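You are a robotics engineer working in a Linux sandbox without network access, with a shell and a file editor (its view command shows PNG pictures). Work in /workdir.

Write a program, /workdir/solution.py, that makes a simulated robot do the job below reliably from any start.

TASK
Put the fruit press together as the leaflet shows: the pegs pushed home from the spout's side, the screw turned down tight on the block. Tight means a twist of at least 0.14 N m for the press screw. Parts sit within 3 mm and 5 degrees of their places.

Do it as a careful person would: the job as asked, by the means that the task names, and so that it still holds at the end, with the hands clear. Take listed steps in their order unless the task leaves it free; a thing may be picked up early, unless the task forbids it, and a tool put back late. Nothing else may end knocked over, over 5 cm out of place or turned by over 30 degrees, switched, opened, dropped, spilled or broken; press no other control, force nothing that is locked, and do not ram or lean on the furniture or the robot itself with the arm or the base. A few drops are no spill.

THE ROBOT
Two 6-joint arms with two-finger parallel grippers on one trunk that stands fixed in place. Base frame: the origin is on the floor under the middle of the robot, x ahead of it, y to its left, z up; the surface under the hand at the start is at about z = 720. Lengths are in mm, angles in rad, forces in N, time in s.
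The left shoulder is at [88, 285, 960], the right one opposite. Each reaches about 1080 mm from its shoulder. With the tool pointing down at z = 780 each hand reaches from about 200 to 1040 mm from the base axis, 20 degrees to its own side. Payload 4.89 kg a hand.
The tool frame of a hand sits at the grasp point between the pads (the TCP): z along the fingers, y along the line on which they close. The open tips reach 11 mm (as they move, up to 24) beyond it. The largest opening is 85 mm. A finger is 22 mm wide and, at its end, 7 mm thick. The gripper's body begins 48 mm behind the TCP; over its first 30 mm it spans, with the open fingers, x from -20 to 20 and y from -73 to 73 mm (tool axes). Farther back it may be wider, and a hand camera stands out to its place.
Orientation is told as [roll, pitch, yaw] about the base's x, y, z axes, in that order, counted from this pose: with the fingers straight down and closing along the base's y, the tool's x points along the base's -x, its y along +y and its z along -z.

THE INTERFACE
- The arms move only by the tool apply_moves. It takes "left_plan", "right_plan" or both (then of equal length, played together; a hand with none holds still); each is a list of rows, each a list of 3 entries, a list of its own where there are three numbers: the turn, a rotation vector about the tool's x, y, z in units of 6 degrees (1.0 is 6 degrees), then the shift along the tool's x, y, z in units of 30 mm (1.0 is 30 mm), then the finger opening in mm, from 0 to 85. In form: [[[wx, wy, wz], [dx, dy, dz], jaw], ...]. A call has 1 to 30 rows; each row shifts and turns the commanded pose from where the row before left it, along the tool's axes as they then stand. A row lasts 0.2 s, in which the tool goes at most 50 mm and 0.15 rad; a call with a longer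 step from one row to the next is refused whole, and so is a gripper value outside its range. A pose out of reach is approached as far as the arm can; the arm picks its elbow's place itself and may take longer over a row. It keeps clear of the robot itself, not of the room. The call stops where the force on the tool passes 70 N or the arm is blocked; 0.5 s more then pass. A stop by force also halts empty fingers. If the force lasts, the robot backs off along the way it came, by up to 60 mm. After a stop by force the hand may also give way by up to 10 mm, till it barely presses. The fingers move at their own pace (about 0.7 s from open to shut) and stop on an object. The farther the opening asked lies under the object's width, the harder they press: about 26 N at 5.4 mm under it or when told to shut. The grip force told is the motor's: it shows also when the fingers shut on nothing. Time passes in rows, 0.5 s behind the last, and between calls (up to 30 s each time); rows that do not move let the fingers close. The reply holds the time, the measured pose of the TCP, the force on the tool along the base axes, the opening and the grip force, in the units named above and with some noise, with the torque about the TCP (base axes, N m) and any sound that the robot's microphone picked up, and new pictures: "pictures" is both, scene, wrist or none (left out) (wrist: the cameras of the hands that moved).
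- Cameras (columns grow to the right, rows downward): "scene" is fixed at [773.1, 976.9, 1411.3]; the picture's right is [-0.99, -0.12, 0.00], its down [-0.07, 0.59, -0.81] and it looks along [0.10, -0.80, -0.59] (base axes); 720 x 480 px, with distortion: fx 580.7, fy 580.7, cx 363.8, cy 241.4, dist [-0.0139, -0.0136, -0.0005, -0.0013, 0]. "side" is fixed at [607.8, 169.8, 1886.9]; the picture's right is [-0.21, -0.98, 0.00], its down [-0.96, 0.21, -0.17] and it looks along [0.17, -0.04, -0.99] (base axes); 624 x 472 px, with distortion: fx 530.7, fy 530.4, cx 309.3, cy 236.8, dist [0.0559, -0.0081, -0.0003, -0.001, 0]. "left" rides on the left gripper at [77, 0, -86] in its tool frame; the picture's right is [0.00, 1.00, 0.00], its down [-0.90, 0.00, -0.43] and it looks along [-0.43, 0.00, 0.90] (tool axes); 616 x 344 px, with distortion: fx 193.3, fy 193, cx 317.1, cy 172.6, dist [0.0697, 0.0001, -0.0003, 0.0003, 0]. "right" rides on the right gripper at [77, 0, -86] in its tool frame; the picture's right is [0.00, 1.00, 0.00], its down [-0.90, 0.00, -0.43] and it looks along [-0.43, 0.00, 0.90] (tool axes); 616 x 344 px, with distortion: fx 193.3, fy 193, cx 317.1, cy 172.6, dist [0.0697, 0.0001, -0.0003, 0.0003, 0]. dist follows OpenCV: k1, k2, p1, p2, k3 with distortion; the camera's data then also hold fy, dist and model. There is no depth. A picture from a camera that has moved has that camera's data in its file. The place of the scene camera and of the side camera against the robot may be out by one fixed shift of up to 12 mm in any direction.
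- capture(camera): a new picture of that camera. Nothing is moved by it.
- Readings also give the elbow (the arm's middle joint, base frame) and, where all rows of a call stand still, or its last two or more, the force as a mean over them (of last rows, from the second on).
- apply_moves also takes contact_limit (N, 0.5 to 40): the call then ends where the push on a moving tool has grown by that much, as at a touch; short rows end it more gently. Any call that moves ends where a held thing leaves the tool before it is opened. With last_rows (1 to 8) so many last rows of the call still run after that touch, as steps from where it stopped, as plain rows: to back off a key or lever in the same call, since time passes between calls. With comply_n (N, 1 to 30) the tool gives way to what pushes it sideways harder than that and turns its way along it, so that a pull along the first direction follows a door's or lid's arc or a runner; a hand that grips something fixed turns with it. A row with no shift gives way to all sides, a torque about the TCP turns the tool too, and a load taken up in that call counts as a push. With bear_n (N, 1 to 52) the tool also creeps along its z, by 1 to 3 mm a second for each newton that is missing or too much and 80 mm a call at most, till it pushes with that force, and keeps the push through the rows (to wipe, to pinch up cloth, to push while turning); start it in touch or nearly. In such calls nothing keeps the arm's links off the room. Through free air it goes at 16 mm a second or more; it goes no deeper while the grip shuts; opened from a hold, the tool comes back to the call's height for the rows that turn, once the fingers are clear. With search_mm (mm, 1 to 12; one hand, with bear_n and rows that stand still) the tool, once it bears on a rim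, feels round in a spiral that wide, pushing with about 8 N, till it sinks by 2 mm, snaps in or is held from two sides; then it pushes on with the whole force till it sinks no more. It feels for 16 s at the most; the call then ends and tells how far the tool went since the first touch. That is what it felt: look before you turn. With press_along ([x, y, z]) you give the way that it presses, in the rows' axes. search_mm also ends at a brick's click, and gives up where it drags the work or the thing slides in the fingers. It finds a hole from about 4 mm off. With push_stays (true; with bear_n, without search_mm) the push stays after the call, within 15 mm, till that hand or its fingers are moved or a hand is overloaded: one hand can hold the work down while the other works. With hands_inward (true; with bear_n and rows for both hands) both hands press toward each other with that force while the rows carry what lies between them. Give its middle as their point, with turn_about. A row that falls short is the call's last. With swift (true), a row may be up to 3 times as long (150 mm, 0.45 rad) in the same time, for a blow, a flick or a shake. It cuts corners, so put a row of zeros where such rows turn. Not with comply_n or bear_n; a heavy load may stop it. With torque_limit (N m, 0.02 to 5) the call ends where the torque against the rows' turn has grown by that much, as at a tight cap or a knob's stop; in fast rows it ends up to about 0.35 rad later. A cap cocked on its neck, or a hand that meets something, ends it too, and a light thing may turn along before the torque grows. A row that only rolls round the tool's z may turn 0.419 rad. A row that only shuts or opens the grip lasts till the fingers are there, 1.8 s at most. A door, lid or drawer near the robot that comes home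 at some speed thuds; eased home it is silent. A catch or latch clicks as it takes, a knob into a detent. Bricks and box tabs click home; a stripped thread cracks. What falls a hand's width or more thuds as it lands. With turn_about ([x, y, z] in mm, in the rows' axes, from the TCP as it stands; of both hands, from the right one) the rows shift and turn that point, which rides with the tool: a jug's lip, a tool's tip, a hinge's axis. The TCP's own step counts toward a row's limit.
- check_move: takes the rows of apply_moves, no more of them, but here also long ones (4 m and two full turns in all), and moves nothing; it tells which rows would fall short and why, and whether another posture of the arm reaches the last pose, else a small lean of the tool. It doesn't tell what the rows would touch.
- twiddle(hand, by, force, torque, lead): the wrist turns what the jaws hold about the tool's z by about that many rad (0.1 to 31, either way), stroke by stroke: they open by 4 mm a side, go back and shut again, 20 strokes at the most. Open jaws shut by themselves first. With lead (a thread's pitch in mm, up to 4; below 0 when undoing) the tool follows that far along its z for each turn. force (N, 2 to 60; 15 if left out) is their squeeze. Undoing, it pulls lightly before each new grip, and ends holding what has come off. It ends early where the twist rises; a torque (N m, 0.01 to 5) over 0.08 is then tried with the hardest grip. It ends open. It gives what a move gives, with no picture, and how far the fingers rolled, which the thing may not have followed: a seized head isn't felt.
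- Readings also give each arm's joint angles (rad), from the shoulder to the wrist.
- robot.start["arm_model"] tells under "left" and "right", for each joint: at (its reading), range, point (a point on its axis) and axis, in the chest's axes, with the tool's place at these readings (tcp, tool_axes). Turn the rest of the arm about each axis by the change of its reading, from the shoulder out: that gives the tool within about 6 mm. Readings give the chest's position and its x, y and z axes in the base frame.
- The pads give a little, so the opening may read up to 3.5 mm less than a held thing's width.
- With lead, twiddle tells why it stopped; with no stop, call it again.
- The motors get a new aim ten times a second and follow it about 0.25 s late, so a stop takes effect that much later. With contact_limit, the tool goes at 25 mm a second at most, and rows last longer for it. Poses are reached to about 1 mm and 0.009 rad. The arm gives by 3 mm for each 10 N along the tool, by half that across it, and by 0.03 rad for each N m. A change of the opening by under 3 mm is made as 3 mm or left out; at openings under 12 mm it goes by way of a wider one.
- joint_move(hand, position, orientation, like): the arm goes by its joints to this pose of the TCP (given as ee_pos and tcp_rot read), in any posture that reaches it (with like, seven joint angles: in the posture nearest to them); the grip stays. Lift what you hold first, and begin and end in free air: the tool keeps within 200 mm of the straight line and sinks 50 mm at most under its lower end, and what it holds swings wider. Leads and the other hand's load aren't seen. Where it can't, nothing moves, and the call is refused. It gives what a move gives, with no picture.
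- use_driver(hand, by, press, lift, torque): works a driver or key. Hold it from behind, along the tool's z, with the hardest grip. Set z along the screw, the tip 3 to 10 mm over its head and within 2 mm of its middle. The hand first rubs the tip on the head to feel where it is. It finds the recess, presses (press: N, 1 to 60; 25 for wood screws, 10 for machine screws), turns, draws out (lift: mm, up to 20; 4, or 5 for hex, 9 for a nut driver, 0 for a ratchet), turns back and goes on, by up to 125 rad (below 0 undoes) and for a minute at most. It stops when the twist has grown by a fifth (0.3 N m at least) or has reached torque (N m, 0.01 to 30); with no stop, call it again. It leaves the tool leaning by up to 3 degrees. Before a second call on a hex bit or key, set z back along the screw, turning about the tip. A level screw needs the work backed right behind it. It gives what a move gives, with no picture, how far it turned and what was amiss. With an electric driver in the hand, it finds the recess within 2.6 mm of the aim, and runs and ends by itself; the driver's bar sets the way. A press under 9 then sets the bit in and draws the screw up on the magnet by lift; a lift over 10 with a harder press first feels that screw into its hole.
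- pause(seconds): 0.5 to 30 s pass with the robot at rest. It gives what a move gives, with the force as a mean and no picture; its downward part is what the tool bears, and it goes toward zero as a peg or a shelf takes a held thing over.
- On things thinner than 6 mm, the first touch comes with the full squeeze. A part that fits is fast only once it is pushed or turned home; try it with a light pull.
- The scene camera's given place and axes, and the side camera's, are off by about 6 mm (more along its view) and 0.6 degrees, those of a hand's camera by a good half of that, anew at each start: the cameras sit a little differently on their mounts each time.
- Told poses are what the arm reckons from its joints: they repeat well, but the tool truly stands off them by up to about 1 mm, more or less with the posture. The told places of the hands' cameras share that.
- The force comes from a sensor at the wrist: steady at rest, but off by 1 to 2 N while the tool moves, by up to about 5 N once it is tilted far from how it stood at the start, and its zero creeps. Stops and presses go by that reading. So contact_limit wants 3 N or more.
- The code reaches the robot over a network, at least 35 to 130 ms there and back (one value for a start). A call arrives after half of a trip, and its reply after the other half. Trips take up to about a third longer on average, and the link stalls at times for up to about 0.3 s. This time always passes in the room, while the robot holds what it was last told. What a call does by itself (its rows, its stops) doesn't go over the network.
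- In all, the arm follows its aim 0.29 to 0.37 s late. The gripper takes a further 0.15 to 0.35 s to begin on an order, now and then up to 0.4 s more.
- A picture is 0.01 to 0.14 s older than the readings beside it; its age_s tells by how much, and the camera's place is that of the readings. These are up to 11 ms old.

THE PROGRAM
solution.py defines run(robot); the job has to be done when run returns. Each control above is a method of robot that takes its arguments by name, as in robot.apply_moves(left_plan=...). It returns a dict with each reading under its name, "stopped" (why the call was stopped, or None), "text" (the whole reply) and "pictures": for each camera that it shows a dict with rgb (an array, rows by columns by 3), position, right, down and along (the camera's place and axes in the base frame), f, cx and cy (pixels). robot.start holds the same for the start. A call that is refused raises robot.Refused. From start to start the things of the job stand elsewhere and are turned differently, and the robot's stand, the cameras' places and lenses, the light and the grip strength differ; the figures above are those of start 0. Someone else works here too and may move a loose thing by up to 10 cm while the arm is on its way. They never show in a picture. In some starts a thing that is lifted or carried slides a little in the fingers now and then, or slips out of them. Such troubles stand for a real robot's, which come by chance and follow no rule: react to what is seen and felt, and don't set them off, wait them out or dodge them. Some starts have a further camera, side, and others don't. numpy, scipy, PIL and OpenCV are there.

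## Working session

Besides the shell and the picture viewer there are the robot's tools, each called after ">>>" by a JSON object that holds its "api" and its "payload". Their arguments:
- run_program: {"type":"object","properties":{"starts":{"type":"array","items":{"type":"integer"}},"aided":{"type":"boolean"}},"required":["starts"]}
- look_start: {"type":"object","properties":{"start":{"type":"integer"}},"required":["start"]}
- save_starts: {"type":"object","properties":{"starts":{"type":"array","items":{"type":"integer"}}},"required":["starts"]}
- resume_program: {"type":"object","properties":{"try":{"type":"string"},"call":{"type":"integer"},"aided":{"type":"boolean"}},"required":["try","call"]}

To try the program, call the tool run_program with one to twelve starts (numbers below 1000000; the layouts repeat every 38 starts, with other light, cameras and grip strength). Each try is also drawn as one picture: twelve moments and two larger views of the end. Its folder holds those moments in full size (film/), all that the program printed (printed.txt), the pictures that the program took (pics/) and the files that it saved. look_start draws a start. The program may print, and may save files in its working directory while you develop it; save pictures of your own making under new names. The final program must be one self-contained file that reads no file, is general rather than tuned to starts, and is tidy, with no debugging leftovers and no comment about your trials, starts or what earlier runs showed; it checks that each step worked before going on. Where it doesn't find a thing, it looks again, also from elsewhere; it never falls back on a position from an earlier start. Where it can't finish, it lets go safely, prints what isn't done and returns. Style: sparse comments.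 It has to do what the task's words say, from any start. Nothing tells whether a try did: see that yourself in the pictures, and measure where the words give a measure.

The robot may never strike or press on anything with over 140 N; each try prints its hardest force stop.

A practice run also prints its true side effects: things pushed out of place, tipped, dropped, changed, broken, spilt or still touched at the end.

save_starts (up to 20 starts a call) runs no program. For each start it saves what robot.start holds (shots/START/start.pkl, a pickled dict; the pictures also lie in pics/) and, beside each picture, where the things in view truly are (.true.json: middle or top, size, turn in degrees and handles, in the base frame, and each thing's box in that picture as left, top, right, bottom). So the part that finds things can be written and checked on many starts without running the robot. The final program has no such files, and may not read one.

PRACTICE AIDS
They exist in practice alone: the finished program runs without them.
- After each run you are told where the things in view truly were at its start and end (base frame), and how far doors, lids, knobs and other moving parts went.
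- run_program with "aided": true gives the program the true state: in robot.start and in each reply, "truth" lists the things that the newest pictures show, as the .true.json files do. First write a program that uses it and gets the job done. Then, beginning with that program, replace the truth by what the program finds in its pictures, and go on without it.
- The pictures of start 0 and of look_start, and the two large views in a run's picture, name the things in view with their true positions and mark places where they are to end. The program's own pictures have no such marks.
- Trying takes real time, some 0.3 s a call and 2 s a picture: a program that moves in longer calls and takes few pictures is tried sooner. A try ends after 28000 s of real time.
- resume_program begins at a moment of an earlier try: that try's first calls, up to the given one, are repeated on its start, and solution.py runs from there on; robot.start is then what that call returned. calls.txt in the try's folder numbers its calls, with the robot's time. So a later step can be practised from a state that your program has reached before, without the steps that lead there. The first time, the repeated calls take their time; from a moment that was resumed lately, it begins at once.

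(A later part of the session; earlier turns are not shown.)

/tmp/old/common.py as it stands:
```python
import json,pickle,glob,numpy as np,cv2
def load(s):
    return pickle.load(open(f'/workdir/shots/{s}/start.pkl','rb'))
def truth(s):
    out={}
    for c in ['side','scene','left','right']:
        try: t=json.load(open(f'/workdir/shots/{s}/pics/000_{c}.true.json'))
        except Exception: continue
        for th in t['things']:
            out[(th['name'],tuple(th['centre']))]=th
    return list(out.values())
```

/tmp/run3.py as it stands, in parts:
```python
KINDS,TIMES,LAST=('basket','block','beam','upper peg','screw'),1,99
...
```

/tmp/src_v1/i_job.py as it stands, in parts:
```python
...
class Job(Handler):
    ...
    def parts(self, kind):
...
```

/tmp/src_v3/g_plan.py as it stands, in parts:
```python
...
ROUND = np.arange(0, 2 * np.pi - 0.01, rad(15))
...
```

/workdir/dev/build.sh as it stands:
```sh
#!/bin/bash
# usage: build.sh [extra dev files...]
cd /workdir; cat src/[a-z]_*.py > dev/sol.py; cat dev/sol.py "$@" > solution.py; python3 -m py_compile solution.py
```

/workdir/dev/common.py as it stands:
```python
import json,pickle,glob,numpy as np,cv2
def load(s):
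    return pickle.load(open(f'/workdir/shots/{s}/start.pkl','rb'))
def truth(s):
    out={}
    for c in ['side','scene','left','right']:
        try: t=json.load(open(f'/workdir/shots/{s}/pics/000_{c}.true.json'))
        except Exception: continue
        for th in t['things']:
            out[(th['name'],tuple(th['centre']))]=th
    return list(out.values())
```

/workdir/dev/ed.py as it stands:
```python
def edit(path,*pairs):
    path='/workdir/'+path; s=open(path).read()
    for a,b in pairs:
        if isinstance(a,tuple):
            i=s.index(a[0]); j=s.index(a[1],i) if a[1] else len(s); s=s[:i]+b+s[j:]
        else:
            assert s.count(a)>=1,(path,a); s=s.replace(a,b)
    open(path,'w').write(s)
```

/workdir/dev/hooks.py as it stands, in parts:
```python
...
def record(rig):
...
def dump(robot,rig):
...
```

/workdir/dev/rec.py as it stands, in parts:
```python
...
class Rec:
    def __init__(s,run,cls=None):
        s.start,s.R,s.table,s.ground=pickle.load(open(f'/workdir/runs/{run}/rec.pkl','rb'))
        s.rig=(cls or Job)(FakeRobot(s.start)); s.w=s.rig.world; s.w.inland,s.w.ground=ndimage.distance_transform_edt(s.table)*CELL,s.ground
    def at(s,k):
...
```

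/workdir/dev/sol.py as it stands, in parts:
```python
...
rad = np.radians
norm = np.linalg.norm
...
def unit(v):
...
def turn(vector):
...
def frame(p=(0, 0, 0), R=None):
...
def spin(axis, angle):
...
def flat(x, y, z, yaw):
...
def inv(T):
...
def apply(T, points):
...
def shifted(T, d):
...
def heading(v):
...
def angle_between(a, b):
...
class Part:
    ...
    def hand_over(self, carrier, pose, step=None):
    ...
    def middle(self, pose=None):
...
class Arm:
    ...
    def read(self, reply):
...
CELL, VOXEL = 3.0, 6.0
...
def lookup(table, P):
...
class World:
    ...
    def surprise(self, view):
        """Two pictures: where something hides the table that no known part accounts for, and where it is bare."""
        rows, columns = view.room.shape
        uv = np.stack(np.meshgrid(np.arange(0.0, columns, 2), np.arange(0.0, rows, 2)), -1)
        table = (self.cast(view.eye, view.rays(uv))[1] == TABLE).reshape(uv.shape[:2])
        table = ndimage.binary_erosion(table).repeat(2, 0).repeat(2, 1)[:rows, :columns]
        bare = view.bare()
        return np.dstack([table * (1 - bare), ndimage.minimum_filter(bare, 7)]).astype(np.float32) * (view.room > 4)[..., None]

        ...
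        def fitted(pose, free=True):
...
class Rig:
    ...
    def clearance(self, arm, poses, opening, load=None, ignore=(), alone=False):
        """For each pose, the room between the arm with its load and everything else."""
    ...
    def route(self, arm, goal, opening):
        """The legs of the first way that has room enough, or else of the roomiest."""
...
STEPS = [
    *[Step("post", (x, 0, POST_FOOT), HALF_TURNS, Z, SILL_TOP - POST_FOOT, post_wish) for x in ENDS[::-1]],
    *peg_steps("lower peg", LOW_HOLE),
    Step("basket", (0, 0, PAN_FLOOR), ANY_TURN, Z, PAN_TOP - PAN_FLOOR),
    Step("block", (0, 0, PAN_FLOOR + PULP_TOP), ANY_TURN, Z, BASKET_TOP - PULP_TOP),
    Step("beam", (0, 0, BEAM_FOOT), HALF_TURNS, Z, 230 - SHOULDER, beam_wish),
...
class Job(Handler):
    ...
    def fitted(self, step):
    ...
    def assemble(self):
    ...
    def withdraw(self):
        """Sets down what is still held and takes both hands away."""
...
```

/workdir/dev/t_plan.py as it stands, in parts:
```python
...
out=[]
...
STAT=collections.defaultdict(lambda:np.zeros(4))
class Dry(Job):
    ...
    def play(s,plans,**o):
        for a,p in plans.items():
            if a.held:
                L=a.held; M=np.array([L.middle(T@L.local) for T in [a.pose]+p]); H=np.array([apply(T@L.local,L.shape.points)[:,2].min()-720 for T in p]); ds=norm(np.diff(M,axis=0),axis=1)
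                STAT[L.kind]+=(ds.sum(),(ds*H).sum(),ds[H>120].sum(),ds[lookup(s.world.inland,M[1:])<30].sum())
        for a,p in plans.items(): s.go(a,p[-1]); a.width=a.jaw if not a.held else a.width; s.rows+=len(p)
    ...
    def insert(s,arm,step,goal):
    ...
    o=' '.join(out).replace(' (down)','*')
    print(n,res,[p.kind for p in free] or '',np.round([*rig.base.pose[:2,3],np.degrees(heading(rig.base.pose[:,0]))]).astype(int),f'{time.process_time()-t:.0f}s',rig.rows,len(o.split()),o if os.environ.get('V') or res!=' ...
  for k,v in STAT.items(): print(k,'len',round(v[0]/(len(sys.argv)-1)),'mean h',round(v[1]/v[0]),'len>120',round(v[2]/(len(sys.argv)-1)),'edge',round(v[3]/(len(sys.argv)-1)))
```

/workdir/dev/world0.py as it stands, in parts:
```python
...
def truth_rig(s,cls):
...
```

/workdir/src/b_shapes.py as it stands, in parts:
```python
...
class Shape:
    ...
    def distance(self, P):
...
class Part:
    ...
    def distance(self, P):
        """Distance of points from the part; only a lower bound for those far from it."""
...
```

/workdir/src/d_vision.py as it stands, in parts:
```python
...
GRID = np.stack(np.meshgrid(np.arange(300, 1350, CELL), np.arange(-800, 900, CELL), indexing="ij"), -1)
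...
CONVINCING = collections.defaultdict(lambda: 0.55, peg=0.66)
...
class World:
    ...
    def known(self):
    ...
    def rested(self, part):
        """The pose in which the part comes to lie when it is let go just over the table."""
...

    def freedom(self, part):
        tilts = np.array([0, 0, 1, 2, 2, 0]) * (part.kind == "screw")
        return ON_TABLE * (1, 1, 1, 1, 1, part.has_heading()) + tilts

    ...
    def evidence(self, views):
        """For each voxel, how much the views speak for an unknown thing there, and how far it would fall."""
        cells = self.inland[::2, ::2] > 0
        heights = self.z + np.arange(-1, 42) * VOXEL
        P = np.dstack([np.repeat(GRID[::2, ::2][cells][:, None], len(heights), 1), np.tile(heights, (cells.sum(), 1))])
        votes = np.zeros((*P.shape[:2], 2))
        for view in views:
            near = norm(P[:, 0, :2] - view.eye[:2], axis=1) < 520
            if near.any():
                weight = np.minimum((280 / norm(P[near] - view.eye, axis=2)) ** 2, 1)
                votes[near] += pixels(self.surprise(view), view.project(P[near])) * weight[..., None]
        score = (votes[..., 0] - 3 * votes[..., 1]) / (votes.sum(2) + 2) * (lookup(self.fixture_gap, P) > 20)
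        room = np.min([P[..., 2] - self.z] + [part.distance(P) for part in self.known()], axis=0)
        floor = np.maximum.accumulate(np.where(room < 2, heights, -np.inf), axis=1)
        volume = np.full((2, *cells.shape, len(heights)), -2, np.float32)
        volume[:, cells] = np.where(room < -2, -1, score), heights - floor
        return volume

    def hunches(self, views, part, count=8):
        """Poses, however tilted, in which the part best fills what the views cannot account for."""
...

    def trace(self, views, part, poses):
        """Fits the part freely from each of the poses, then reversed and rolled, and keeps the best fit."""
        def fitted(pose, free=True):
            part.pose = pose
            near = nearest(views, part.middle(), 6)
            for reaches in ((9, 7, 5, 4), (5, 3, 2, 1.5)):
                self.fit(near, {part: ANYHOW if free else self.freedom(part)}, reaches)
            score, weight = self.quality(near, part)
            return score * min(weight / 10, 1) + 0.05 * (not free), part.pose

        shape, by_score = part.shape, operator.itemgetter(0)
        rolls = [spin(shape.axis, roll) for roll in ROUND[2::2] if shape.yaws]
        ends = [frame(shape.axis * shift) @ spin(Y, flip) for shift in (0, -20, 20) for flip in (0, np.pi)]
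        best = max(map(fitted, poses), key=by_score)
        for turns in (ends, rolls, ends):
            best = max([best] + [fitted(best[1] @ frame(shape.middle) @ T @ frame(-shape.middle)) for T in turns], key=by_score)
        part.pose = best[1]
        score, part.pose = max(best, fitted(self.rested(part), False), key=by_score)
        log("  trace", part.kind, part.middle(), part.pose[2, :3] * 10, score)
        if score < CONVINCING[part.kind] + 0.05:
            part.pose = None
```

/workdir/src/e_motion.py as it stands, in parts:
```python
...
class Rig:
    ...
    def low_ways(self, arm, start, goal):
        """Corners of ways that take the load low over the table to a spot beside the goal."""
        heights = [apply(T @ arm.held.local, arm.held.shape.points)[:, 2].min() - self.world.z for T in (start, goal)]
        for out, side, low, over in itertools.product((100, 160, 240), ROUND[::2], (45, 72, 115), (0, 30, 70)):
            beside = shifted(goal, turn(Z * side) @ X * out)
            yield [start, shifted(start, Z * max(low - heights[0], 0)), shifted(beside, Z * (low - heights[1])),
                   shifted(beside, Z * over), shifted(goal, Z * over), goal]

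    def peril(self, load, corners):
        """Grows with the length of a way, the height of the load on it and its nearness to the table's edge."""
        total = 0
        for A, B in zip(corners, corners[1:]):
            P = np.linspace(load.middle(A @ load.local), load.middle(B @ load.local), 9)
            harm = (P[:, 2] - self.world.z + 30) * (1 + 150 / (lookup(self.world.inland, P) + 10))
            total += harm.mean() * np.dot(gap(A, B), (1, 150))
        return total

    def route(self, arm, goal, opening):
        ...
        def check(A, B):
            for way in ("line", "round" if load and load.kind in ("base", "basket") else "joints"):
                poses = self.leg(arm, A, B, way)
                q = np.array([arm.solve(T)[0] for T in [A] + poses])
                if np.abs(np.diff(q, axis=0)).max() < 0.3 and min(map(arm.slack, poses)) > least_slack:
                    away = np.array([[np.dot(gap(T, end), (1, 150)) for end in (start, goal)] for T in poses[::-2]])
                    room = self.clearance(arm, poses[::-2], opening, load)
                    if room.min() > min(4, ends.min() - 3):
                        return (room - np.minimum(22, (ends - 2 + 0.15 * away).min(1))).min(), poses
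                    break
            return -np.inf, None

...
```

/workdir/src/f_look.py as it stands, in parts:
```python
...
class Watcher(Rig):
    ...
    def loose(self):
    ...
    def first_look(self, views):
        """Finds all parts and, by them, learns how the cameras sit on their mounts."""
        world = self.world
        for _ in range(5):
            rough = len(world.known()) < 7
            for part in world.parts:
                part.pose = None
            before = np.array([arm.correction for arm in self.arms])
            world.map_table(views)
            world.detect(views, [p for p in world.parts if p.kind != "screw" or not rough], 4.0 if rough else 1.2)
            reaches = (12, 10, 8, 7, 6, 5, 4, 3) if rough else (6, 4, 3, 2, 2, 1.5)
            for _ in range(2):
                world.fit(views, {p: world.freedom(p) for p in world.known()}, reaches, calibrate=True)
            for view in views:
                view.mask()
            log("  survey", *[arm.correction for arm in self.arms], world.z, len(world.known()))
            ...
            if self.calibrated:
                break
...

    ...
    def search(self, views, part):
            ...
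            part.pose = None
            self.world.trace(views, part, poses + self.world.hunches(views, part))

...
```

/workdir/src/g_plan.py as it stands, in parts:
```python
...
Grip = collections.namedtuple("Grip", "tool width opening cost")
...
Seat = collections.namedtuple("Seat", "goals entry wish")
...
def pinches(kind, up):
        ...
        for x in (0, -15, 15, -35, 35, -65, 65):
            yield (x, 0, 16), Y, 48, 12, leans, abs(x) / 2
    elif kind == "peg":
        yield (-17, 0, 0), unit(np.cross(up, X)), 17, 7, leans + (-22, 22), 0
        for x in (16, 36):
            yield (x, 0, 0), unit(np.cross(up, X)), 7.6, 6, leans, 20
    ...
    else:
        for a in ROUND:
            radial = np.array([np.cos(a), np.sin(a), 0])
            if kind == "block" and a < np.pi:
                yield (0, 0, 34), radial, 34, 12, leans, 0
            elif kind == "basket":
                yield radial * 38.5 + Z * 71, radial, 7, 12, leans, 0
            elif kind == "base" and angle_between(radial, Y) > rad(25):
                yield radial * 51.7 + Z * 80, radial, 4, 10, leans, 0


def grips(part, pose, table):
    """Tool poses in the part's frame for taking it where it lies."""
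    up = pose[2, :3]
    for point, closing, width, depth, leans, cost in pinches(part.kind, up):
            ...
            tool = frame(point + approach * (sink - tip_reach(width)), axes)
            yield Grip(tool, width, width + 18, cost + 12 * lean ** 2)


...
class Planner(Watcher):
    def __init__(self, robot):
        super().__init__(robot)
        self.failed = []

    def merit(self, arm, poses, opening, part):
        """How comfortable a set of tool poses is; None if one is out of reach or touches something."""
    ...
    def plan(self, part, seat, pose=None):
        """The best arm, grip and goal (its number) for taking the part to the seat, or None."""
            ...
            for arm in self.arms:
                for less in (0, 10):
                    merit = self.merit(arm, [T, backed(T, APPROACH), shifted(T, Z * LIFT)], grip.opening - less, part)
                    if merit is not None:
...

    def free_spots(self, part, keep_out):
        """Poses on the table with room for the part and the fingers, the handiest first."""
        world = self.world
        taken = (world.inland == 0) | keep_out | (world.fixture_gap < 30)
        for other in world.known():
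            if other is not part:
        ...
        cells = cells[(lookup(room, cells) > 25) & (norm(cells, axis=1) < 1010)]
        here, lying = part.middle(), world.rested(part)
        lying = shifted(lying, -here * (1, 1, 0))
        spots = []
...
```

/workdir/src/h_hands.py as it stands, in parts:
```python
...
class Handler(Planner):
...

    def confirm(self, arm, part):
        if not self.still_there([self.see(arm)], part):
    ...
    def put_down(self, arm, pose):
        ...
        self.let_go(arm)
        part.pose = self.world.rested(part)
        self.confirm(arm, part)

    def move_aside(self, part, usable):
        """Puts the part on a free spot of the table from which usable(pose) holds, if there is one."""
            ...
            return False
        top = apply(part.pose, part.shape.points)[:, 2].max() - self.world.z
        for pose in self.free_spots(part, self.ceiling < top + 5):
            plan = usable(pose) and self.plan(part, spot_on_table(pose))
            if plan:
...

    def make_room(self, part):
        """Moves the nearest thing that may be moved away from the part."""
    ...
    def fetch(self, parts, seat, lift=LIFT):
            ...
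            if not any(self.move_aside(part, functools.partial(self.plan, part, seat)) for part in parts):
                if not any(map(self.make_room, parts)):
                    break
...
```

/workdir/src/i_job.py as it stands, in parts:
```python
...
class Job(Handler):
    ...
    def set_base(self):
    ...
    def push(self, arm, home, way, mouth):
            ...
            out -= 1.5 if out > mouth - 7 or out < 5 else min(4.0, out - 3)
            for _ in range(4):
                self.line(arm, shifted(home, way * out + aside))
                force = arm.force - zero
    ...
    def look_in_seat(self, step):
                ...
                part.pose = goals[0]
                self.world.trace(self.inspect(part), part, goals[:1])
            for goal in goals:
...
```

```bash
cd /workdir; python3 dev/brief.py 018 | cut -c1-420
```

```text
018_start105 site [825.0 120.0 720.1] 105.00 post peg pegL* postL* baseL slid#23[0.6 3.4 4.5;0.2]* postL postL pegL pegL basketR {thud} {draw-DROP basket [-113.0 129.0 156.0]} 
   !!392s #47 dropped!! conf#61:block,5.87,q0.86 conf#61:screw,6.80,q0.60 conf#61:peg,5.00,q0.02 det:basket,0.87 det:screw,0.74 TR#65:screw [821.6 -150.2 736.5] [-9.8 0.2 1.8] 0.82 det:peg,0.66 TR#65:peg [1238.4 96.9 728.5] [0.0 0.0 10.0] 0.32 det:peg,0.66 TR#79:peg [1225.9 107.7 746.4] [-5.0 -6.3 6.0] 0.35 det:peg,0.66 TR#93:peg [1238.6 119.5 731.0] [-5.0 7.7 4.0] 0.47  basketR* basketR blockL {thud} {draw-DROP bloc
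   !!744s #106 dropped!! conf#120:peg,2.33,q0.00 det:block,0.55 TR#120:block [1244.5 116.1 751.6] [0.1 -8.5 -5.2] 0.13 det:peg,0.95 det:peg,0.66 TR#120:peg [1235.2 104.4 733.9] [-2.8 8.1 5.2] 0.33 det:block,0.55 TR#134:block [1242.1 115.4 753.2] [-9.8 1.1 -1.4] 0.18 det:peg,0.66 TR#134:peg [1240.6 103.1 726.7] [-1.5 9.6 2.5] 0.32 det:block,0.55 TR#148:block [1251.9 119.3 747.3] [-8.5 4.5 -2.8] 0.15 det:peg,0.66 TR#14
   !!1018s #152 the block is not to be found!! det:block,0.55 TR#166:block [1246.3 116.6 745.2] [-0.5 -2.8 -9.6] 0.13 det:peg,0.66 TR#166:peg [1241.1 120.8 728.9] [-5.0 4.7 -7.3] 0.48 det:block,0.55 TR#180:block [1241.3 115.1 752.2] [-9.8 1.5 -1.4] 0.20 det:peg,0.66 TR#180:peg [1237.1 108.5 730.1] [-3.2 -8.6 -4.0] 0.33 det:block,0.55 TR#194:block [1252.1 93.7 753.5] [9.1 3.1 2.9] 0.14 det:peg,0.66 TR#194:peg [1239.8 
   !!1280s #198 the block is not to be found!! {Not done: block, beam, upper peg, upper peg, screw, tightening}
018_start106 site [720.0 -100.0 720.0] 60.00 peg peg peg pegR* pegR* pegL* baseR* postL postL pegR pegR basketR {draw-DROP basket [-0.0 -160.0 138.0]} 
   !!408s #51 dropped!! det:basket,0.89  basketR blockR {draw-DROP block [-27.0 -46.0 214.0]} 
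   !!534s #72 dropped!! det:block,0.55 TR#90:block [1014.4 -260.7 745.1] [2.0 8.6 -4.8] 0.82  
   !!631s #90 there is no way to take the block!!  
   !!696s #104 there is no way to take the block!! {Not done: block, beam, upper peg, upper peg, screw, tightening}
018_start107 site [735.0 180.0 720.7] 90.00 post post peg pegL* postL* postL {slip h61} 
   !!157s #23 the post slipped out of the left hand!! det:post,0.98  postL* baseR* postL {slip h75} 
   !!300s #46 the post slipped out of the left hand!! det:post,0.97  postL postL {stop: out of reach} 
   !!430s #67 the left arm was stopped on its way!!  postL pegL pegR basketR {thud} {draw-DROP basket [-0.0 51.0 173.0]} 
   !!678s #98 dropped!! det:basket,0.55 det:basket,0.55 det:basket,0.55 TR#144:basket [732.0 184.4 843.7] [-2.1 1.5 -9.7] 0.14  
   !!935s #144 the basket is not to be found!! det:basket,0.55 det:basket,0.55 det:basket,0.55 TR#190:basket [731.6 184.2 842.7] [-1.5 1.3 -9.8] 0.14  
   !!1183s #190 the basket is not to be found!! {Not done: basket, block, beam, upper peg, upper peg, screw, tightening}
018_start108 site [795.0 180.0 720.7] 105.00 post post peg pegR* postL conf#18:post,1.63,q0.03 
   !!119s #18 the post is not where it was!! conf#32:post,4.14,q0.05 det:post,0.94  postL* postR* baseL slid#43[-1.5 8.0 12.7;0.8]*[down 9.72] postR {slip h214} 
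   !!311s #46 the post slipped out of the right hand!! det:post,0.94  pegL* beamL* postL postR* postR(8) pegL slid#87[0.7 0.2 1.5;3.2] pegR basketR {draw-DROP basket [-141.0 124.0 85.0]} 
   !!706s #97 dropped!! conf#111:peg,1.51,q0.12 det:basket,0.55 TR#115:basket [667.0 11.1 764.9] [-0.0 1.1 9.9] 0.95 det:peg,0.66 TR#119:peg [629.8 59.6 728.1] [-1.2 -2.3 -9.7] 0.84  basketR* basketL blockR {draw-DROP block [0.0 -0.0 199.0]} 
   !!941s #130 dropped!! det:block,0.55 TR#144:block [1229.3 108.4 728.6] [3.0 1.7 9.4] 0.26 det:block,0.55 TR#158:block [1247.2 87.4 775.1] [5.4 4.1 7.3] 0.15 det:block,0.55 TR#172:block [1186.1 109.6 741.6] [4.2 2.3 8.8] 0.43 TR#176:block [795.7 182.8 865.4] [-0.0 0.0 10.0] 0.57  
   !!1189s #176 the block is not to be found!! det:block,0.55 TR#190:block [1237.5 95.5 753.3] [3.7 0.6 -9.3] 0.13 det:block,0.55 TR#204:block [1209.0 107.8 743.5] [0.0 0.0 10.0] 0.16 det:block,0.55 TR#218:block [1251.4 110.0 748.3] [-3.1 3.8 -8.7] 0.09 TR#222:block [795.5 182.9 865.4] [-0.1 -0.0 10.0] 0.59  
   !!1414s #222 the block is not to be found!! {Not done: block, beam, upper peg, upper peg, screw, tightening}
018_start109 site [810.0 140.0 718.9] 60.00 peg peg peg pegL* pegL* pegL(10)* baseL* postL postL pegL pegL basketL {thud} {draw-DROP basket [-138.0 73.0 183.0]} 
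   !!434s #53 dropped!! det:basket,0.55 det:basket,0.55 det:basket,0.55 TR#99:basket [810.0 133.0 844.6] [-2.2 -0.6 9.7] 0.14  
   !!670s #99 the basket is not to be found!! det:basket,0.55 det:basket,0.55 det:basket,0.55 TR#145:basket [804.4 139.2 758.9] [0.0 0.0 10.0] 0.09  
   !!899s #145 the basket is not to be found!! {Not done: basket, block, beam, upper peg, upper peg, screw, tightening}
018_start110 site [810.0 60.0 720.4] 60.00 baseL* postL postL pegL pegR basketR {draw-DROP basket [-18.0 -31.0 213.0]} 
   !!341s #41 dropped!! det:basket,0.88  pegR* basketR 
   !!457s #60 the fingers met something above the basket!!  basketR 
   !!530s #75 the fingers met something above the basket!! {Not done: basket, block, beam, upper peg, upper peg, screw, tightening}
018_start111 site [825.0 140.0 719.7] 90.00 post post postL* postL* baseL* postL postL pegL pegR basketR {thud} {draw-DROP basket [0.0 -0.0 316.0]} 
   !!370s #49 dropped!! conf#63:beam,1.91,q0.11 det:beam,0.81 TR#67:beam [765.1 350.0 738.7] [0.0 0.0 10.0] 0.95 det:basket,0.55 TR#71:basket [824.5 137.4 825.9] [0.5 -0.4 10.0] 0.65  beamL* blockR {thud} {draw-DROP block [-119.0 97.0 138.0]} 
   !!554s #77 dropped!! det:block,0.92  blockR* blockL <26> <3> beamL {thud} {draw-DROP beam [33.0 106.0 281.0]} 
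   !!721s #104 dropped!! conf#118:peg,2.35,q0.03 det:beam,0.55 TR#122:beam [697.0 172.2 738.4] [0.5 -1.3 -9.9] 0.97 det:peg,0.66 TR#122:peg [1088.2 130.3 730.9] [5.8 3.2 -7.5] 0.72  
   !!818s #122 there is no way to take the beam!! conf#136:peg,4.48,q0.41 det:peg,0.66 TR#140:peg [1041.2 520.8 753.8] [8.0 -5.3 -2.8] 0.54 det:peg,0.66 TR#154:peg [1293.2 175.8 728.1] [0.0 0.0 10.0] 0.05 det:peg,0.66 TR#172:peg [1058.3 497.0 728.3] [1.4 -0.1 -9.9] 0.83  
   !!1088s #172 there is no way to take the beam!! {Not done: beam, upper peg, upper peg, screw, tightening}
018_start112 site [810.0 140.0 720.5] 90.00 post postL* baseL* postL {slip h76} 
   !!155s #23 the post slipped out of the left hand!! det:post,0.93  postL postL pegL <11> misfit#54[0.2 11.1 -0.0]g0.37q0.89 pegR basketR {slip h130} 
   !!440s #61 the basket slipped out of the right hand!! det:basket,0.96  basketR {thud} {draw-DROP basket [-75.0 21.0 333.0]} 
   !!518s #77 dropped!! det:basket,0.88  basketR slid#94[-2.4 -0.3 4.9;-4.5] blockR {thud} {thud} {draw-DROP block [-50.0 87.0 199.0]} 
   !!646s #98 dropped!! conf#112:peg,4.88,q0.00 conf#112:peg,9.00,q0.00 det:block,0.55 det:peg,0.95 det:peg,1.00 det:block,0.55 TR#126:block [1075.6 546.8 743.3] [0.0 0.0 10.0] 0.39 det:block,0.55 TR#144:block [1061.2 540.1 756.4] [-8.7 -3.5 -3.4] 0.30 TR#148:block [804.4 139.0 845.8] [0.1 1.5 9.9] 0.37  
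   !!889s #148 the block is not to be found!! det:block,0.55 det:block,0.55 TR#176:block [1109.0 566.6 743.3] [0.0 0.0 10.0] 0.16 det:block,0.55 TR#193:block [1061.0 538.6 758.9] [-7.3 -6.2 -3.0] 0.32 TR#197:block [803.8 139.7 847.4] [-0.1 1.3 9.9] 0.40  
   !!1121s #197 the block is not to be found!! {Not done: block, beam, upper peg, upper peg, screw, tightening}
```

```bash
cd /workdir/dev; export OMP_NUM_THREADS=1; python3 fz.py 1.0 100,0,516,260 4 018_110:60 018_110:57 018_111:120 018_111:171 018_111:170 018_106:88 018_108:175 018_108:174; python3 - <<'EOF'
from rec import *
r=Rec('018_start110'); r.at(60); print([t for t in r.truth['things'] if 'basket' in t['name']] if isinstance(r.truth,dict) else [t for t in r.truth if 'basket' in t['name']])
EOF
```

```text
[{'name': 'slatted basket', 'centre': [900.0, -159.0, 760.0], 'size': [85.0, 86.0, 80.0], 'yaw': 131.0, 'tilt': 180, 'foot_top_z': [720.0, 800.0]}]
```

View /workdir/dev/v/a.png

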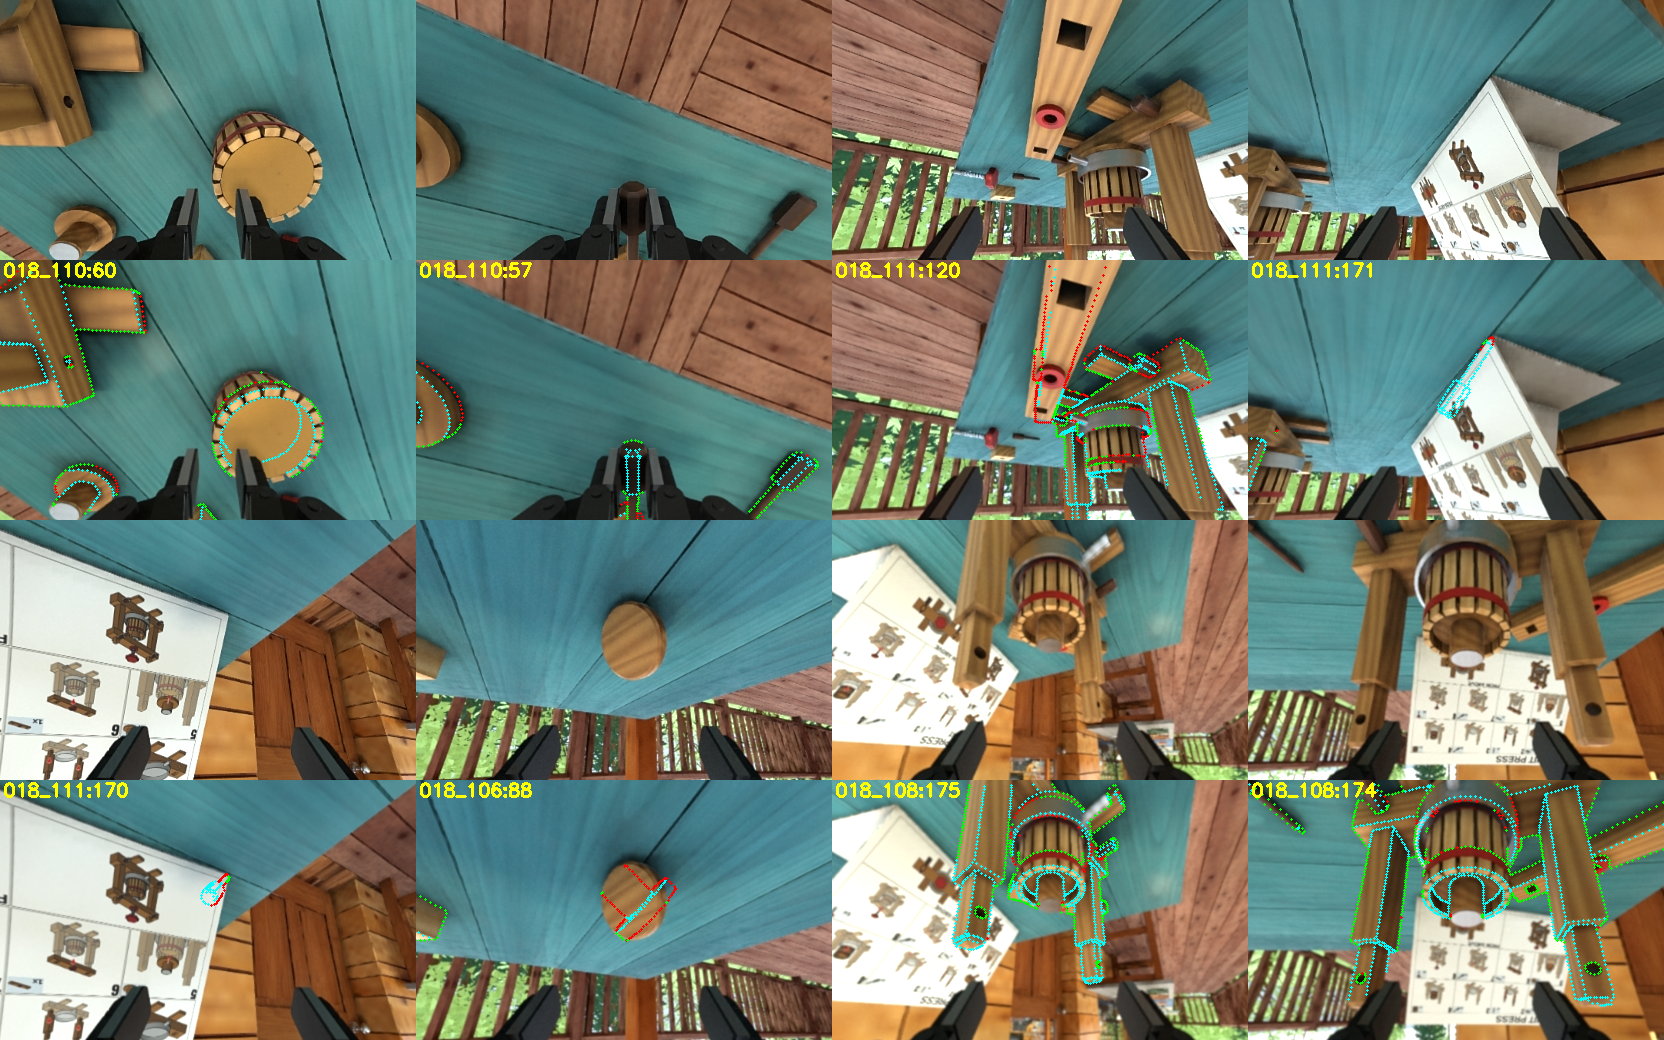

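```bash
cd /workdir && python3 - <<'EOF'
import sys; sys.path.insert(0,'/workdir/dev')
from ed import edit
edit('dev/t_plan.py',("STAT[L.kind]+=(ds.sum(),(ds*H).sum(),ds[H>120].sum(),ds[lookup(s.world.inland,M[1:])<30].sum())",
"B=s.base.middle(); near=norm((M[1:]-B)[:,:2],axis=1)<170; STAT[L.kind]+=(ds.sum(),(ds*H).sum(),ds[H>150].sum(),ds[near&(M[1:,0]<B[0]-20)&(H>60)].sum())"),("'len>120'","'len>150'"),("'edge'","'front'"))
EOF
cd dev; export OMP_NUM_THREADS=1; L="0 3 6 9 12 15 18 21 24 27"; python3 t_plan.py $L > /tmp/p1.txt 2>&1 &
sleep 3; cd /workdir; python3 - <<'EOF'
import sys; sys.path.insert(0,'/workdir/dev')
from ed import edit
edit('src/e_motion.py',
('''        """Grows with the length of a way, the height of the load on it and its nearness to the table's edge."""
        total = 0
''','''        """Grows with the length of a way, the load's height on it and the nearness of the edge that it could bounce to."""
        total, press = 0, self.world.parts[0].middle()
'''),
('''            harm = (P[:, 2] - self.world.z + 30) * (1 + 150 / (lookup(self.world.inland, P) + 10))
''','''            height = P[:, 2] - self.world.z
            landing = P + unit((P - press) * (1, 1, 0)) * 0.8 * height[:, None]
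            harm = (height + 30) * (1 + 150 / (lookup(self.world.inland, landing) + 30))
'''),
("np.minimum(22, (ends - 2 + 0.15 * away).min(1))","np.minimum(16 if load else 22, (ends - 2 + 0.08 * away).min(1))"))
EOF
dev/build.sh dev/hooks.py dev/run1.py; cd dev; python3 t_plan.py $L > /tmp/p2.txt 2>&1; wait; grep " len " /tmp/p1.txt; echo; cat /tmp/p2.txt | cut -c1-100
```

```text
peg len 1360 mean h 91 len>150 299 front 400
basket len 534 mean h 150 len>150 182 front 35
base len 221 mean h 38 len>150 0 front 0
post len 1081 mean h 77 len>150 0 front 116
block len 597 mean h 122 len>150 257 front 152
beam len 769 mean h 151 len>150 361 front 185
screw len 669 mean h 168 len>150 365 front 12

0 OK  [705 -20  60] 23s 1025 14 peg:l40/0* peg:l41/0* bask:r48/0* base:l45/0*
3 OK  [ 705 -100   60] 22s 959 13 peg:r41/0* bloc:r48/0* base:l47/15*
6 OK  [705 -60  60] 23s 1137 15 peg:r41/0* bloc:r48/0* peg:l41/0* base:l46/0* scre:r46/15*
9 OK  [819 128  81] 16s 769 10 
12 OK  [780  60  90] 20s 856 12 post:l41/15* base:l48/0*
15 OK  [825 100  75] 19s 859 12 post:l41/0* base:l48/0*
18 OK  [780 -40  90] 20s 824 12 peg:l41/0* base:l48/0*
21 OK  [ 705 -120   60] 24s 1108 16 bloc:r48/0* peg:l40/0* peg:l36/0* peg:l41/0* base:r44/15* scre:r
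24 OK  [705  60  60] 20s 1087 15 peg:l41/0* peg:l41/0* peg:r41/0* base:l46/0* peg:r37/0*
27 OK  [810  80  75] 20s 959 12 post:l44/0* base:l45/0*
peg len 1189 mean h 90 len>150 270 front 357
basket len 520 mean h 145 len>150 161 front 35
base len 211 mean h 33 len>150 0 front 0
post len 1099 mean h 84 len>150 0 front 90
block len 643 mean h 122 len>150 279 front 95
beam len 755 mean h 156 len>150 366 front 152
screw len 667 mean h 157 len>150 356 front 12
```

```bash
cd /workdir/dev; export OMP_NUM_THREADS=1; cat > /tmp/d.py <<'EOF'
import sys; sys.path.insert(0,'/workdir/dev')
from t_plan import *
class D(Dry):
    def travel(s,arm,goal,jaw=None):
        L=arm.held
        if L and L.kind in('basket','block') and s.fitted(STEPS[3]):
            arm.aim=arm.pose; legs=s.route(arm,goal,arm.jaw); B=inv(s.base.pose)
            G=B@goal
            print(' ',L.kind,arm.name,'camdir',round(np.degrees(heading(G[:,0]))),'lean',round(np.degrees(np.arccos(min(1,-G[2,2])))),'room',s.clearance(arm,[goal],arm.jaw,L).round(),*[apply(B,(T@L.local)[:3,3]).round().astype(int) for T in [arm.pose]+[l[-1] for l in legs]])
        super().travel(arm,goal,jaw)
    def fit_part(s,step):
        if step is STEPS[6]: raise KeyError
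        super().fit_part(step)
for n in map(int,sys.argv[1:]):
    rig,free,lf=truth_rig(n,D); rig.rows=0; print(n)
    try: rig.assemble()
    except KeyError: pass
EOF
python3 /tmp/d.py 0 3 6 9 12 > /tmp/p1.txt & python3 /tmp/d.py 15 18 21 24 27 > /tmp/p2.txt; wait; cat /tmp/p1.txt /tmp/p2.txt | sed 's/  */ /g'
```

```text
0
 basket right camdir 135 lean 0 room [16.] [ 22 -157 45] [ 22 -157 115] [ 0 -100 115] [ 0 -100 133] [ 0 0 133] [ 0 0 103]
 block right camdir 30 lean 0 room [14.] [-185 -91 45] [-185 -91 72] [ -80 -139 72] [ -80 -139 191] [ 0 0 191] [ 0 0 161]
3
 basket right camdir 45 lean 0 room [16.] [ 72 -195 45] [ 80 -139 45] [ 80 -139 133] [ 0 0 133] [ 0 0 103]
 block right camdir -150 lean 0 room [14.] [-210 -125 45] [-210 -125 72] [ -80 -139 72] [ -80 -139 191] [ 0 0 191] [ 0 0 161]
6
 basket right camdir 0 lean 15 room [16.] [ 41 -275 45] [ 80 -139 45] [ 80 -139 133] [ 0 0 133] [ 0 0 103]
 block right camdir -150 lean 0 room [14.] [-236 -112 45] [-236 -112 72] [ -80 -139 72] [ -80 -139 191] [ 0 0 191] [ 0 0 161]
9
 basket right camdir 135 lean 45 room [16.] [-101 -226 45] [-101 -226 233] [ 0 0 233] [ 0 0 103]
 block right camdir 150 lean 15 room [14.] [-294 -77 45] [-294 -77 72] [-101 124 72] [-101 124 191] [ 0 0 191] [ 0 0 161]
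12
 basket right camdir 135 lean 0 room [16.] [-231 -131 45] [-250 -74 293] [-21 29 293] [ 0 0 103]
 block right camdir 105 lean 0 room [14.] [-225 10 45] [-225 10 72] [-80 139 72] [-80 139 191] [ 0 0 191] [ 0 0 161]
15
 basket right camdir 60 lean 15 room [16.] [-241 -75 45] [-241 -75 72] [-62 232 72] [-62 232 133] [ 0 0 133] [ 0 0 103]
 block right camdir 150 lean 15 room [14.] [-319 80 45] [-170 -170 45] [-170 -170 231] [ 0 0 231] [ 0 0 161]
18
 basket right camdir 165 lean 15 room [16.] [-163 -200 45] [-163 -200 72] [ -80 -139 72] [ -80 -139 133] [ 0 0 133] [ 0 0 103]
 block right camdir -135 lean 0 room [14.] [-81 149 45] [-80 139 45] [-80 139 191] [ 0 0 191] [ 0 0 161]
21
 basket right camdir 135 lean 0 room [16.] [ -29 -160 45] [ 0 -160 45] [ 0 -160 133] [ 0 0 133] [ 0 0 103]
 block right camdir 135 lean 0 room [14.] [-213 -126 45] [ 80 -139 45] [ 80 -139 191] [ 0 0 191] [ 0 0 161]
24
 basket right camdir 150 lean 0 room [16.] [-159 -352 45] [ 0 -160 45] [ 0 -160 133] [ 0 0 133] [ 0 0 103]
 block right camdir -75 lean 0 room [14.] [-323 -162 45] [-323 -162 72] [ -80 -139 72] [ -80 -139 191] [ 0 0 191] [ 0 0 161]
27
 basket right camdir 45 lean 0 room [16.] [-297 -240 45] [-322 -185 293] [-27 24 293] [ 0 0 103]
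 block right camdir 90 lean 15 room [14.] [-248 101 45] [-248 101 72] [-170 -170 72] [-170 -170 231] [ 0 0 231] [ 0 0 161]
```

```bash
cd /workdir && python3 - <<'EOF'
import sys; sys.path.insert(0,'/workdir/dev')
from ed import edit
edit('src/e_motion.py',("(0, 30, 70)):","(0, 30, 70, 190)):"))
edit('src/b_shapes.py',
('KIT = [','''# Which way may be up while a part that has fallen over is turned back: the beam on an end, round parts on their side.
HALFWAY = {"beam": [X, -X], "basket": [turn(Z * a) @ X for a in ROUND],
           "block": [turn(Z * a) @ turn(Y * 0.48) @ X for a in ROUND]}
KIT = ['''))
edit('src/d_vision.py',
("    def freedom(self, part):",'''    def propped(self, part):
        """The nearest pose on the table that is halfway between upside down and upright."""
        R = part.pose[:3, :3]
        up = R @ max(HALFWAY[part.kind], key=lambda u: R[2] @ u)
        pose = frame(R=turn(unit(np.cross(up, Z)) * angle_between(up, Z)) @ R)
        across = (part.middle() - part.middle(pose))[:2]
        return shifted(pose, (*across, self.z - apply(pose, part.shape.points)[:, 2].min()))

    def freedom(self, part):'''),
("cells = self.inland[::2, ::2] > 0","cells = ((self.inland > 0) & (norm(GRID, axis=2) < 1220))[::2, ::2]"),
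("(lookup(self.fixture_gap, P) > 20)","(lookup(self.fixture_gap, P) > 50)"),
("    def trace(self, views, part, poses):","    def trace(self, views, part, poses, least):"),
("        if score < CONVINCING[part.kind] + 0.05:\n","        if score < least or lookup(self.fixture_gap, part.middle()) < 40:\n"),
)
edit('src/f_look.py',("poses + self.world.hunches(views, part))","poses + self.world.hunches(views, part), CONVINCING[part.kind] + 0.05)"))
edit('src/i_job.py',("part, goals[:1])","part, goals[:1], 0.48)"))
edit('src/g_plan.py',
("""                yield (0, 0, 34), radial, 34, 12, leans, 0
""","""                yield (0, 0, 34), radial, 34, 12, leans, 0
                if up[2] < 0.5:
                    yield (0, 0, 6), radial, 69, 10, leans, 10
            elif kind == "basket" and up[2] < -0.8:
                yield radial * 25 + Z * 7, np.cross(Z, radial), 80, 9, leans, 0
"""),
("yield Grip(tool, width, width + 18, cost","yield Grip(tool, width, min(width + 18, 85), cost"),
("                for less in (0, 10):\n","                for less in (0, 10) if grip.opening > grip.width + 15 else (0,):\n"),
("    def free_spots(self, part, keep_out):\n        \"\"\"Poses on the table with room","    def free_spots(self, part, lying):\n        \"\"\"Poses like this one elsewhere on the table, with room"),
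("""        taken = (world.inland == 0) | keep_out | (world.fixture_gap < 30)
""","""        top = apply(lying, part.shape.points)[:, 2].max() - world.z
        taken = (world.inland == 0) | (self.ceiling < top + 5) | (world.fixture_gap < 30)
"""),
("""        here, lying = part.middle(), world.rested(part)
""","""        here = part.middle()
"""),
("        self.failed = []\n","        self.failed = []\n        self.ceiling = np.full(GRID.shape[:2], 300.0)\n"),
)
edit('src/h_hands.py',
(("    def __init__(self, robot):","    def confirm"),""),
("""        part.pose = self.world.rested(part)
        self.confirm""","""        halfway = part.kind in HALFWAY and pose[2, 2] < 0.5
        part.pose = self.world.propped(part) if halfway else self.world.rested(part)
        self.confirm"""),
("def move_aside(self, part, usable):","def move_aside(self, part, usable, halfway=False):"),
("""        top = apply(part.pose, part.shape.points)[:, 2].max() - self.world.z
        for pose in self.free_spots(part, self.ceiling < top + 5):
""","""        for pose in self.free_spots(part, self.world.propped(part) if halfway else self.world.rested(part)):
"""),
("    def make_room(self, part):",'''    def prop_up(self, part):
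        """Puts a part that has fallen over into a pose from which one more grip can set it upright."""
        def can_be_righted(pose):
            goals = [flat(*part.middle(pose)[:2], self.world.z, yaw) for yaw in ROUND[::2]]
            return self.plan(part, Seat(goals, Z * 25, None), pose)

        return part.kind in HALFWAY and part.pose[2, 2] < 0.5 and self.move_aside(part, can_be_righted, True)

    def make_room(self, part):'''),
("""        for _ in range(4):
            plans""","""        for _ in range(5):
            plans"""),
("                if not any(map(self.make_room, parts)):","                if not any(map(self.prop_up, parts)) and not any(map(self.make_room, parts)):"),
)
EOF
grep -n "ceiling" src/*.py; dev/build.sh dev/hooks.py dev/run1.py; cat > dev/t_flip.py <<'EOF'
from t_plan import *
# dry recoveries from odd poses
rng=np.random.default_rng(int(sys.argv[1]))
class D(Dry):
    def fit_part(s,step):
        if step.kind==s.kind and not s.done:
            s.done=True; p=[p for p in s.loose() if p.kind==step.kind][0]; out.clear()
            R=s.R
            for _ in range(200):
                T=flat(rng.uniform(650,1000),rng.uniform(-350,400),0,rng.uniform(0,6.3))@R
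                T=shifted(T,Z*(720-apply(T,p.shape.points)[:,2].min()))
                if min(q.distance(apply(T,p.shape.points)).min() for q in s.world.known() if q is not p)>3: break
            p.pose=T; out.append(str(p.middle().round())); s.set_base(); super().fit_part(step); raise KeyError
        super().fit_part(step)
CASES={'beam inv':spin(X,np.pi),'beam side':spin(X,np.pi/2),'basket inv':spin(X,np.pi),'basket side':spin(X,np.pi/2),'block inv':spin(X,np.pi),'block side':spin(X,np.pi/2+0.48)}
for name,R in CASES.items():
  for k in range(int(sys.argv[2])):
    n=int(rng.integers(38)); rig,free,lf=truth_rig(n,D); rig.rows=0; rig.kind=name.split()[0]; rig.R=R; rig.done=False; t=time.process_time()
    try: rig.assemble()
    except KeyError: res='OK'
    except Trouble as e: res='FAIL '+str(e)
    print(name,n,res,' '.join(out).replace(' (down)','*'),f'{time.process_time()-t:.0f}s',flush=True)
EOF
cd dev; export OMP_NUM_THREADS=1; timeout 570 python3 t_flip.py 0 2 > /tmp/p1.txt 2>&1 & timeout 570 python3 t_flip.py 1 2 > /tmp/p2.txt 2>&1; wait; sort /tmp/p1.txt /tmp/p2.txt
```

```text
src/g_plan.py:78:        self.ceiling = np.full(GRID.shape[:2], 300.0)
src/g_plan.py:126:        taken = (world.inland == 0) | (self.ceiling < top + 5) | (world.fixture_gap < 30)
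src/i_job.py:133:        self.ceiling = headroom(site, GRID)
basket inv 24 OK [903.  44. 760.] bask:l16/58* bask:l38/47 86s
basket inv 36 OK [891. -58. 760.] bask:r29/45* bask:r36/47 169s
basket inv 37 OK [ 747. -230.  760.] bask:r23/58* bask:r38/47 97s
basket inv 4 OK [987. 194. 760.] bask:l32/45* bask:l38/45 65s
basket side 16 FAIL there is no way to take the basket [992. 376. 763.] 13s
basket side 16 OK [874. 299. 763.] bask:l22/47 14s
basket side 18 FAIL there is no way to take the basket [981. 238. 763.] 11s
basket side 19 FAIL there is no way to take the basket [996.  10. 763.] 11s
beam inv 17 FAIL there is no way to take the beam [ 983. -242.  739.] 44s
beam inv 19 OK [ 926. -123.  739.] beam:r39/30* beam:r16/45 51s
beam inv 24 OK [952.  56. 739.] beam:l-0/45* beam:l33/45 38s
beam inv 32 OK [ 936. -348.  739.] beam:r19/15* beam:l23/45 45s
beam side 16 FAIL there is no way to take the beam [981. 393. 744.] 18s
beam side 18 FAIL there is no way to take the beam [889. 126. 744.] 17s
beam side 37 FAIL there is no way to take the beam [ 810. -196.  744.] 19s
beam side 5 FAIL there is no way to take the beam [ 914. -121.  744.] 16s
block inv 30 OK [808. 247. 743.] bloc:l28/15* bloc:l17/58 165s
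```

```bash
cd /workdir && python3 - <<'EOF'
import sys; sys.path.insert(0,'/workdir/dev')
from ed import edit
edit('src/g_plan.py',
("""            yield (x, 0, 16), Y, 48, 12, leans, abs(x) / 2
""","""            yield (x, 0, 16), Y, 48, 12, leans, abs(x) / 2
            if abs(x) > 30:
                yield (x, 0, 15), Z, 30, 12, leans, abs(x) / 2 + 5
"""),
(("        for a in ROUND:\n            radial","\n\ndef grips"),
'''        fallen = up[2] < 0.5
        for radial in np.c_[np.cos(ROUND), np.sin(ROUND), 0 * ROUND]:
            if kind == "block" and radial[1] >= 0:
                yield (0, 0, 34), radial, 34, 12, leans, 0
                if fallen:
                    yield (0, 0, 6), radial, 69, 10, leans, 10
            elif kind == "basket":
                yield radial * 38.5 + Z * 71, radial, 7, 12, leans, 0
                # Its full width is too much for the fingers, so a fallen basket is held beside its middle.
                if up[2] < -0.8:
                    yield radial * 25 + Z * 7, np.cross(Z, radial), 80, 9, leans, 10
                elif fallen and radial @ up > 0.98:
                    yield radial * 23 + Z * 40, np.cross(Z, radial), 80, 11, leans, 10
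            elif kind == "base" and angle_between(radial, Y) > rad(25):
                yield radial * 51.7 + Z * 80, radial, 4, 10, leans, 0
'''))
edit('dev/t_flip.py',("for name,R in CASES.items():","for name,R in [(k,CASES[k]) for k in sys.argv[3:]]:"))
EOF
dev/build.sh dev/hooks.py dev/run1.py; cd dev; export OMP_NUM_THREADS=1; timeout 570 python3 t_flip.py 0 4 'beam side' 'basket side' > /tmp/p1.txt 2>&1 & timeout 570 python3 t_flip.py 1 3 'block side' 'block inv' > /tmp/p2.txt 2>&1; wait; sort /tmp/p1.txt /tmp/p2.txt
```

```text
basket side 16 OK [992. 376. 763.] bask:l37/15* bask:l36/47 53s
basket side 18 OK [981. 238. 763.] bask:l36/15* bask:l21/15 53s
basket side 24 OK [940.  59. 763.] bask:l25/15* bask:r38/52 56s
basket side 36 OK [921. -85. 763.] bask:r34/15* bask:r36/47 63s
beam side 16 OK [981. 393. 744.] beam:l12/30* beam:l33/45 29s
beam side 18 OK [889. 126. 744.] beam:l2/58* beam:l28/45 35s
beam side 24 OK [970.  62. 744.] beam:l7/58* beam:r30/45 32s
beam side 32 OK [ 921. -360.  744.] beam:r4/0* beam:r22/45 33s
block inv 15 OK [ 838. -103.  743.] bloc:r17/58* bloc:l14/58 218s
block inv 4 OK [ 721. -154.  743.] bloc:r11/15* bloc:r13/59 174s
block side 17 OK [ 977. -261.  745.] bloc:r18/58 18s
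block side 19 OK [741. -42. 745.] bloc:r27/47* bloc:l38/0 37s
block side 9 OK [ 822. -330.  745.] bloc:r20/51* bloc:r37/15 39s
```

```bash
cd /workdir && head -3 runs/018_start110/calls.txt | cut -c1-200; grep -n capture runs/018_start110/calls.txt | sed -n 42,44p | cut -c1-200; cat > dev/mkresume.py <<'EOF'
# mkresume.py LAST run:capture ...   (capture = first picture after the drop)
from off import *
import base64,zlib,re
S=[]
for a in sys.argv[2:]:
    run,k=a.split(':'); k=int(k); run=run.replace('_','_start')
    start,R,table,ground=pickle.load(open(f'/workdir/runs/{run}/rec.pkl','rb'))
    lines=open(f'/workdir/runs/{run}/calls.txt').read().strip().split('\n')
    caps=[i for i,l in enumerate(lines) if 'capture' in l]
    pauses=[i for i,l in enumerate(lines) if 'pause' in l and caps[k-1]<i<caps[k]]
    i=pauses[-1]; print(run,lines[i][:100])
    e=R[k]; start={a:b for a,b in start.items() if a!='truth'}
    start['pictures']={c:{a:b for a,b in v.items() if a!='rgb'} for c,v in start['pictures'].items()}
    S.append(dict(t=float(re.findall(r'[\d.]+',lines[i])[1]),start=start,table=table,ground=ground,z=e['z'],arms=e['arms'],parts=e['parts']))
blob=base64.b64encode(zlib.compress(pickle.dumps(S))).decode()
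open('/tmp/run4.py','w').write(f'''
import base64,zlib,types
S=pickle.loads(zlib.decompress(base64.b64decode("{blob}")))
class Done(Exception): pass
class One(Job):
    def fit_part(s,step):
        if sum(p.step is not None for p in s.world.parts)>=s.count+{sys.argv[1]}: raise Done
        super().fit_part(step)
def run(robot):
    s=min(S,key=lambda s:abs(s['t']-robot.start['t'])); print('state',s['t'],robot.start['t'])
    rig=One(types.SimpleNamespace(start=s['start'])); rig.robot=robot; w=rig.world
    w.z=s['z']; w.inland=ndimage.distance_transform_edt(s['table'])*CELL; w.ground=s['ground']
    w.fixture_gap=ndimage.distance_transform_edt(~(s['table']&~s['ground']))*CELL+9
    rig.calibrated=rig.placed=True; rig.tours=1
    for a in rig.arms: a.correction=s['arms'][a.name][2]; a.read(robot.start); a.aim=a.pose; a.jaw=min(a.width,85)
    for p,(pose,holder,local,seat,_) in zip(w.parts,s['parts']): p.hand_over(rig.base if seat else None,pose,STEPS[seat-1] if seat else None)
    rig.count=sum(p.step is not None for p in w.parts); record(rig); seen=[]
    try:
        for _ in range(6):
            try: rig.assemble(); break
            except (Trouble,robot.Refused) as e:
                print('Setback:',e); seen.append(str(e))
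                if seen[-2:]==[str(e)]*2 and 'slipped' not in str(e): break
            except Done: print('Not further'); break
        rig.withdraw()
    finally: dump(types.SimpleNamespace(start=s['start']),rig)
''')
EOF
cd dev; python3 mkresume.py 1 018_110:42 018_106:73 018_111:105 017_81:20 017_85:16 017_90:39 017_102:49 017_80:34 017_94:215 017_88:115 018_108:131
```

```text
1 3.0 s apply_moves
2 5.2 s apply_moves
3 5.3 s capture
216:216 341.3 s capture
222:222 360.8 s capture
224:224 364.3 s capture
018_start110 219 352.0 s pause
018_start106 350 543.7 s pause
018_start111 434 732.0 s pause
017_start81 59 139.7 s pause
017_start85 41 107.3 s pause
017_start90 105 242.7 s pause
017_start102 176 355.9 s pause
017_start80 90 215.5 s pause
017_start94 809 1390.4 s pause
017_start88 424 745.5 s pause
018_start108 528 954.5 s pause
```

```bash
cd /workdir && dev/build.sh dev/hooks.py /tmp/run4.py; ls -la solution.py
```

```text
-rw-r--r-- 1 agent agent 206529 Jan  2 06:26 solution.py
```

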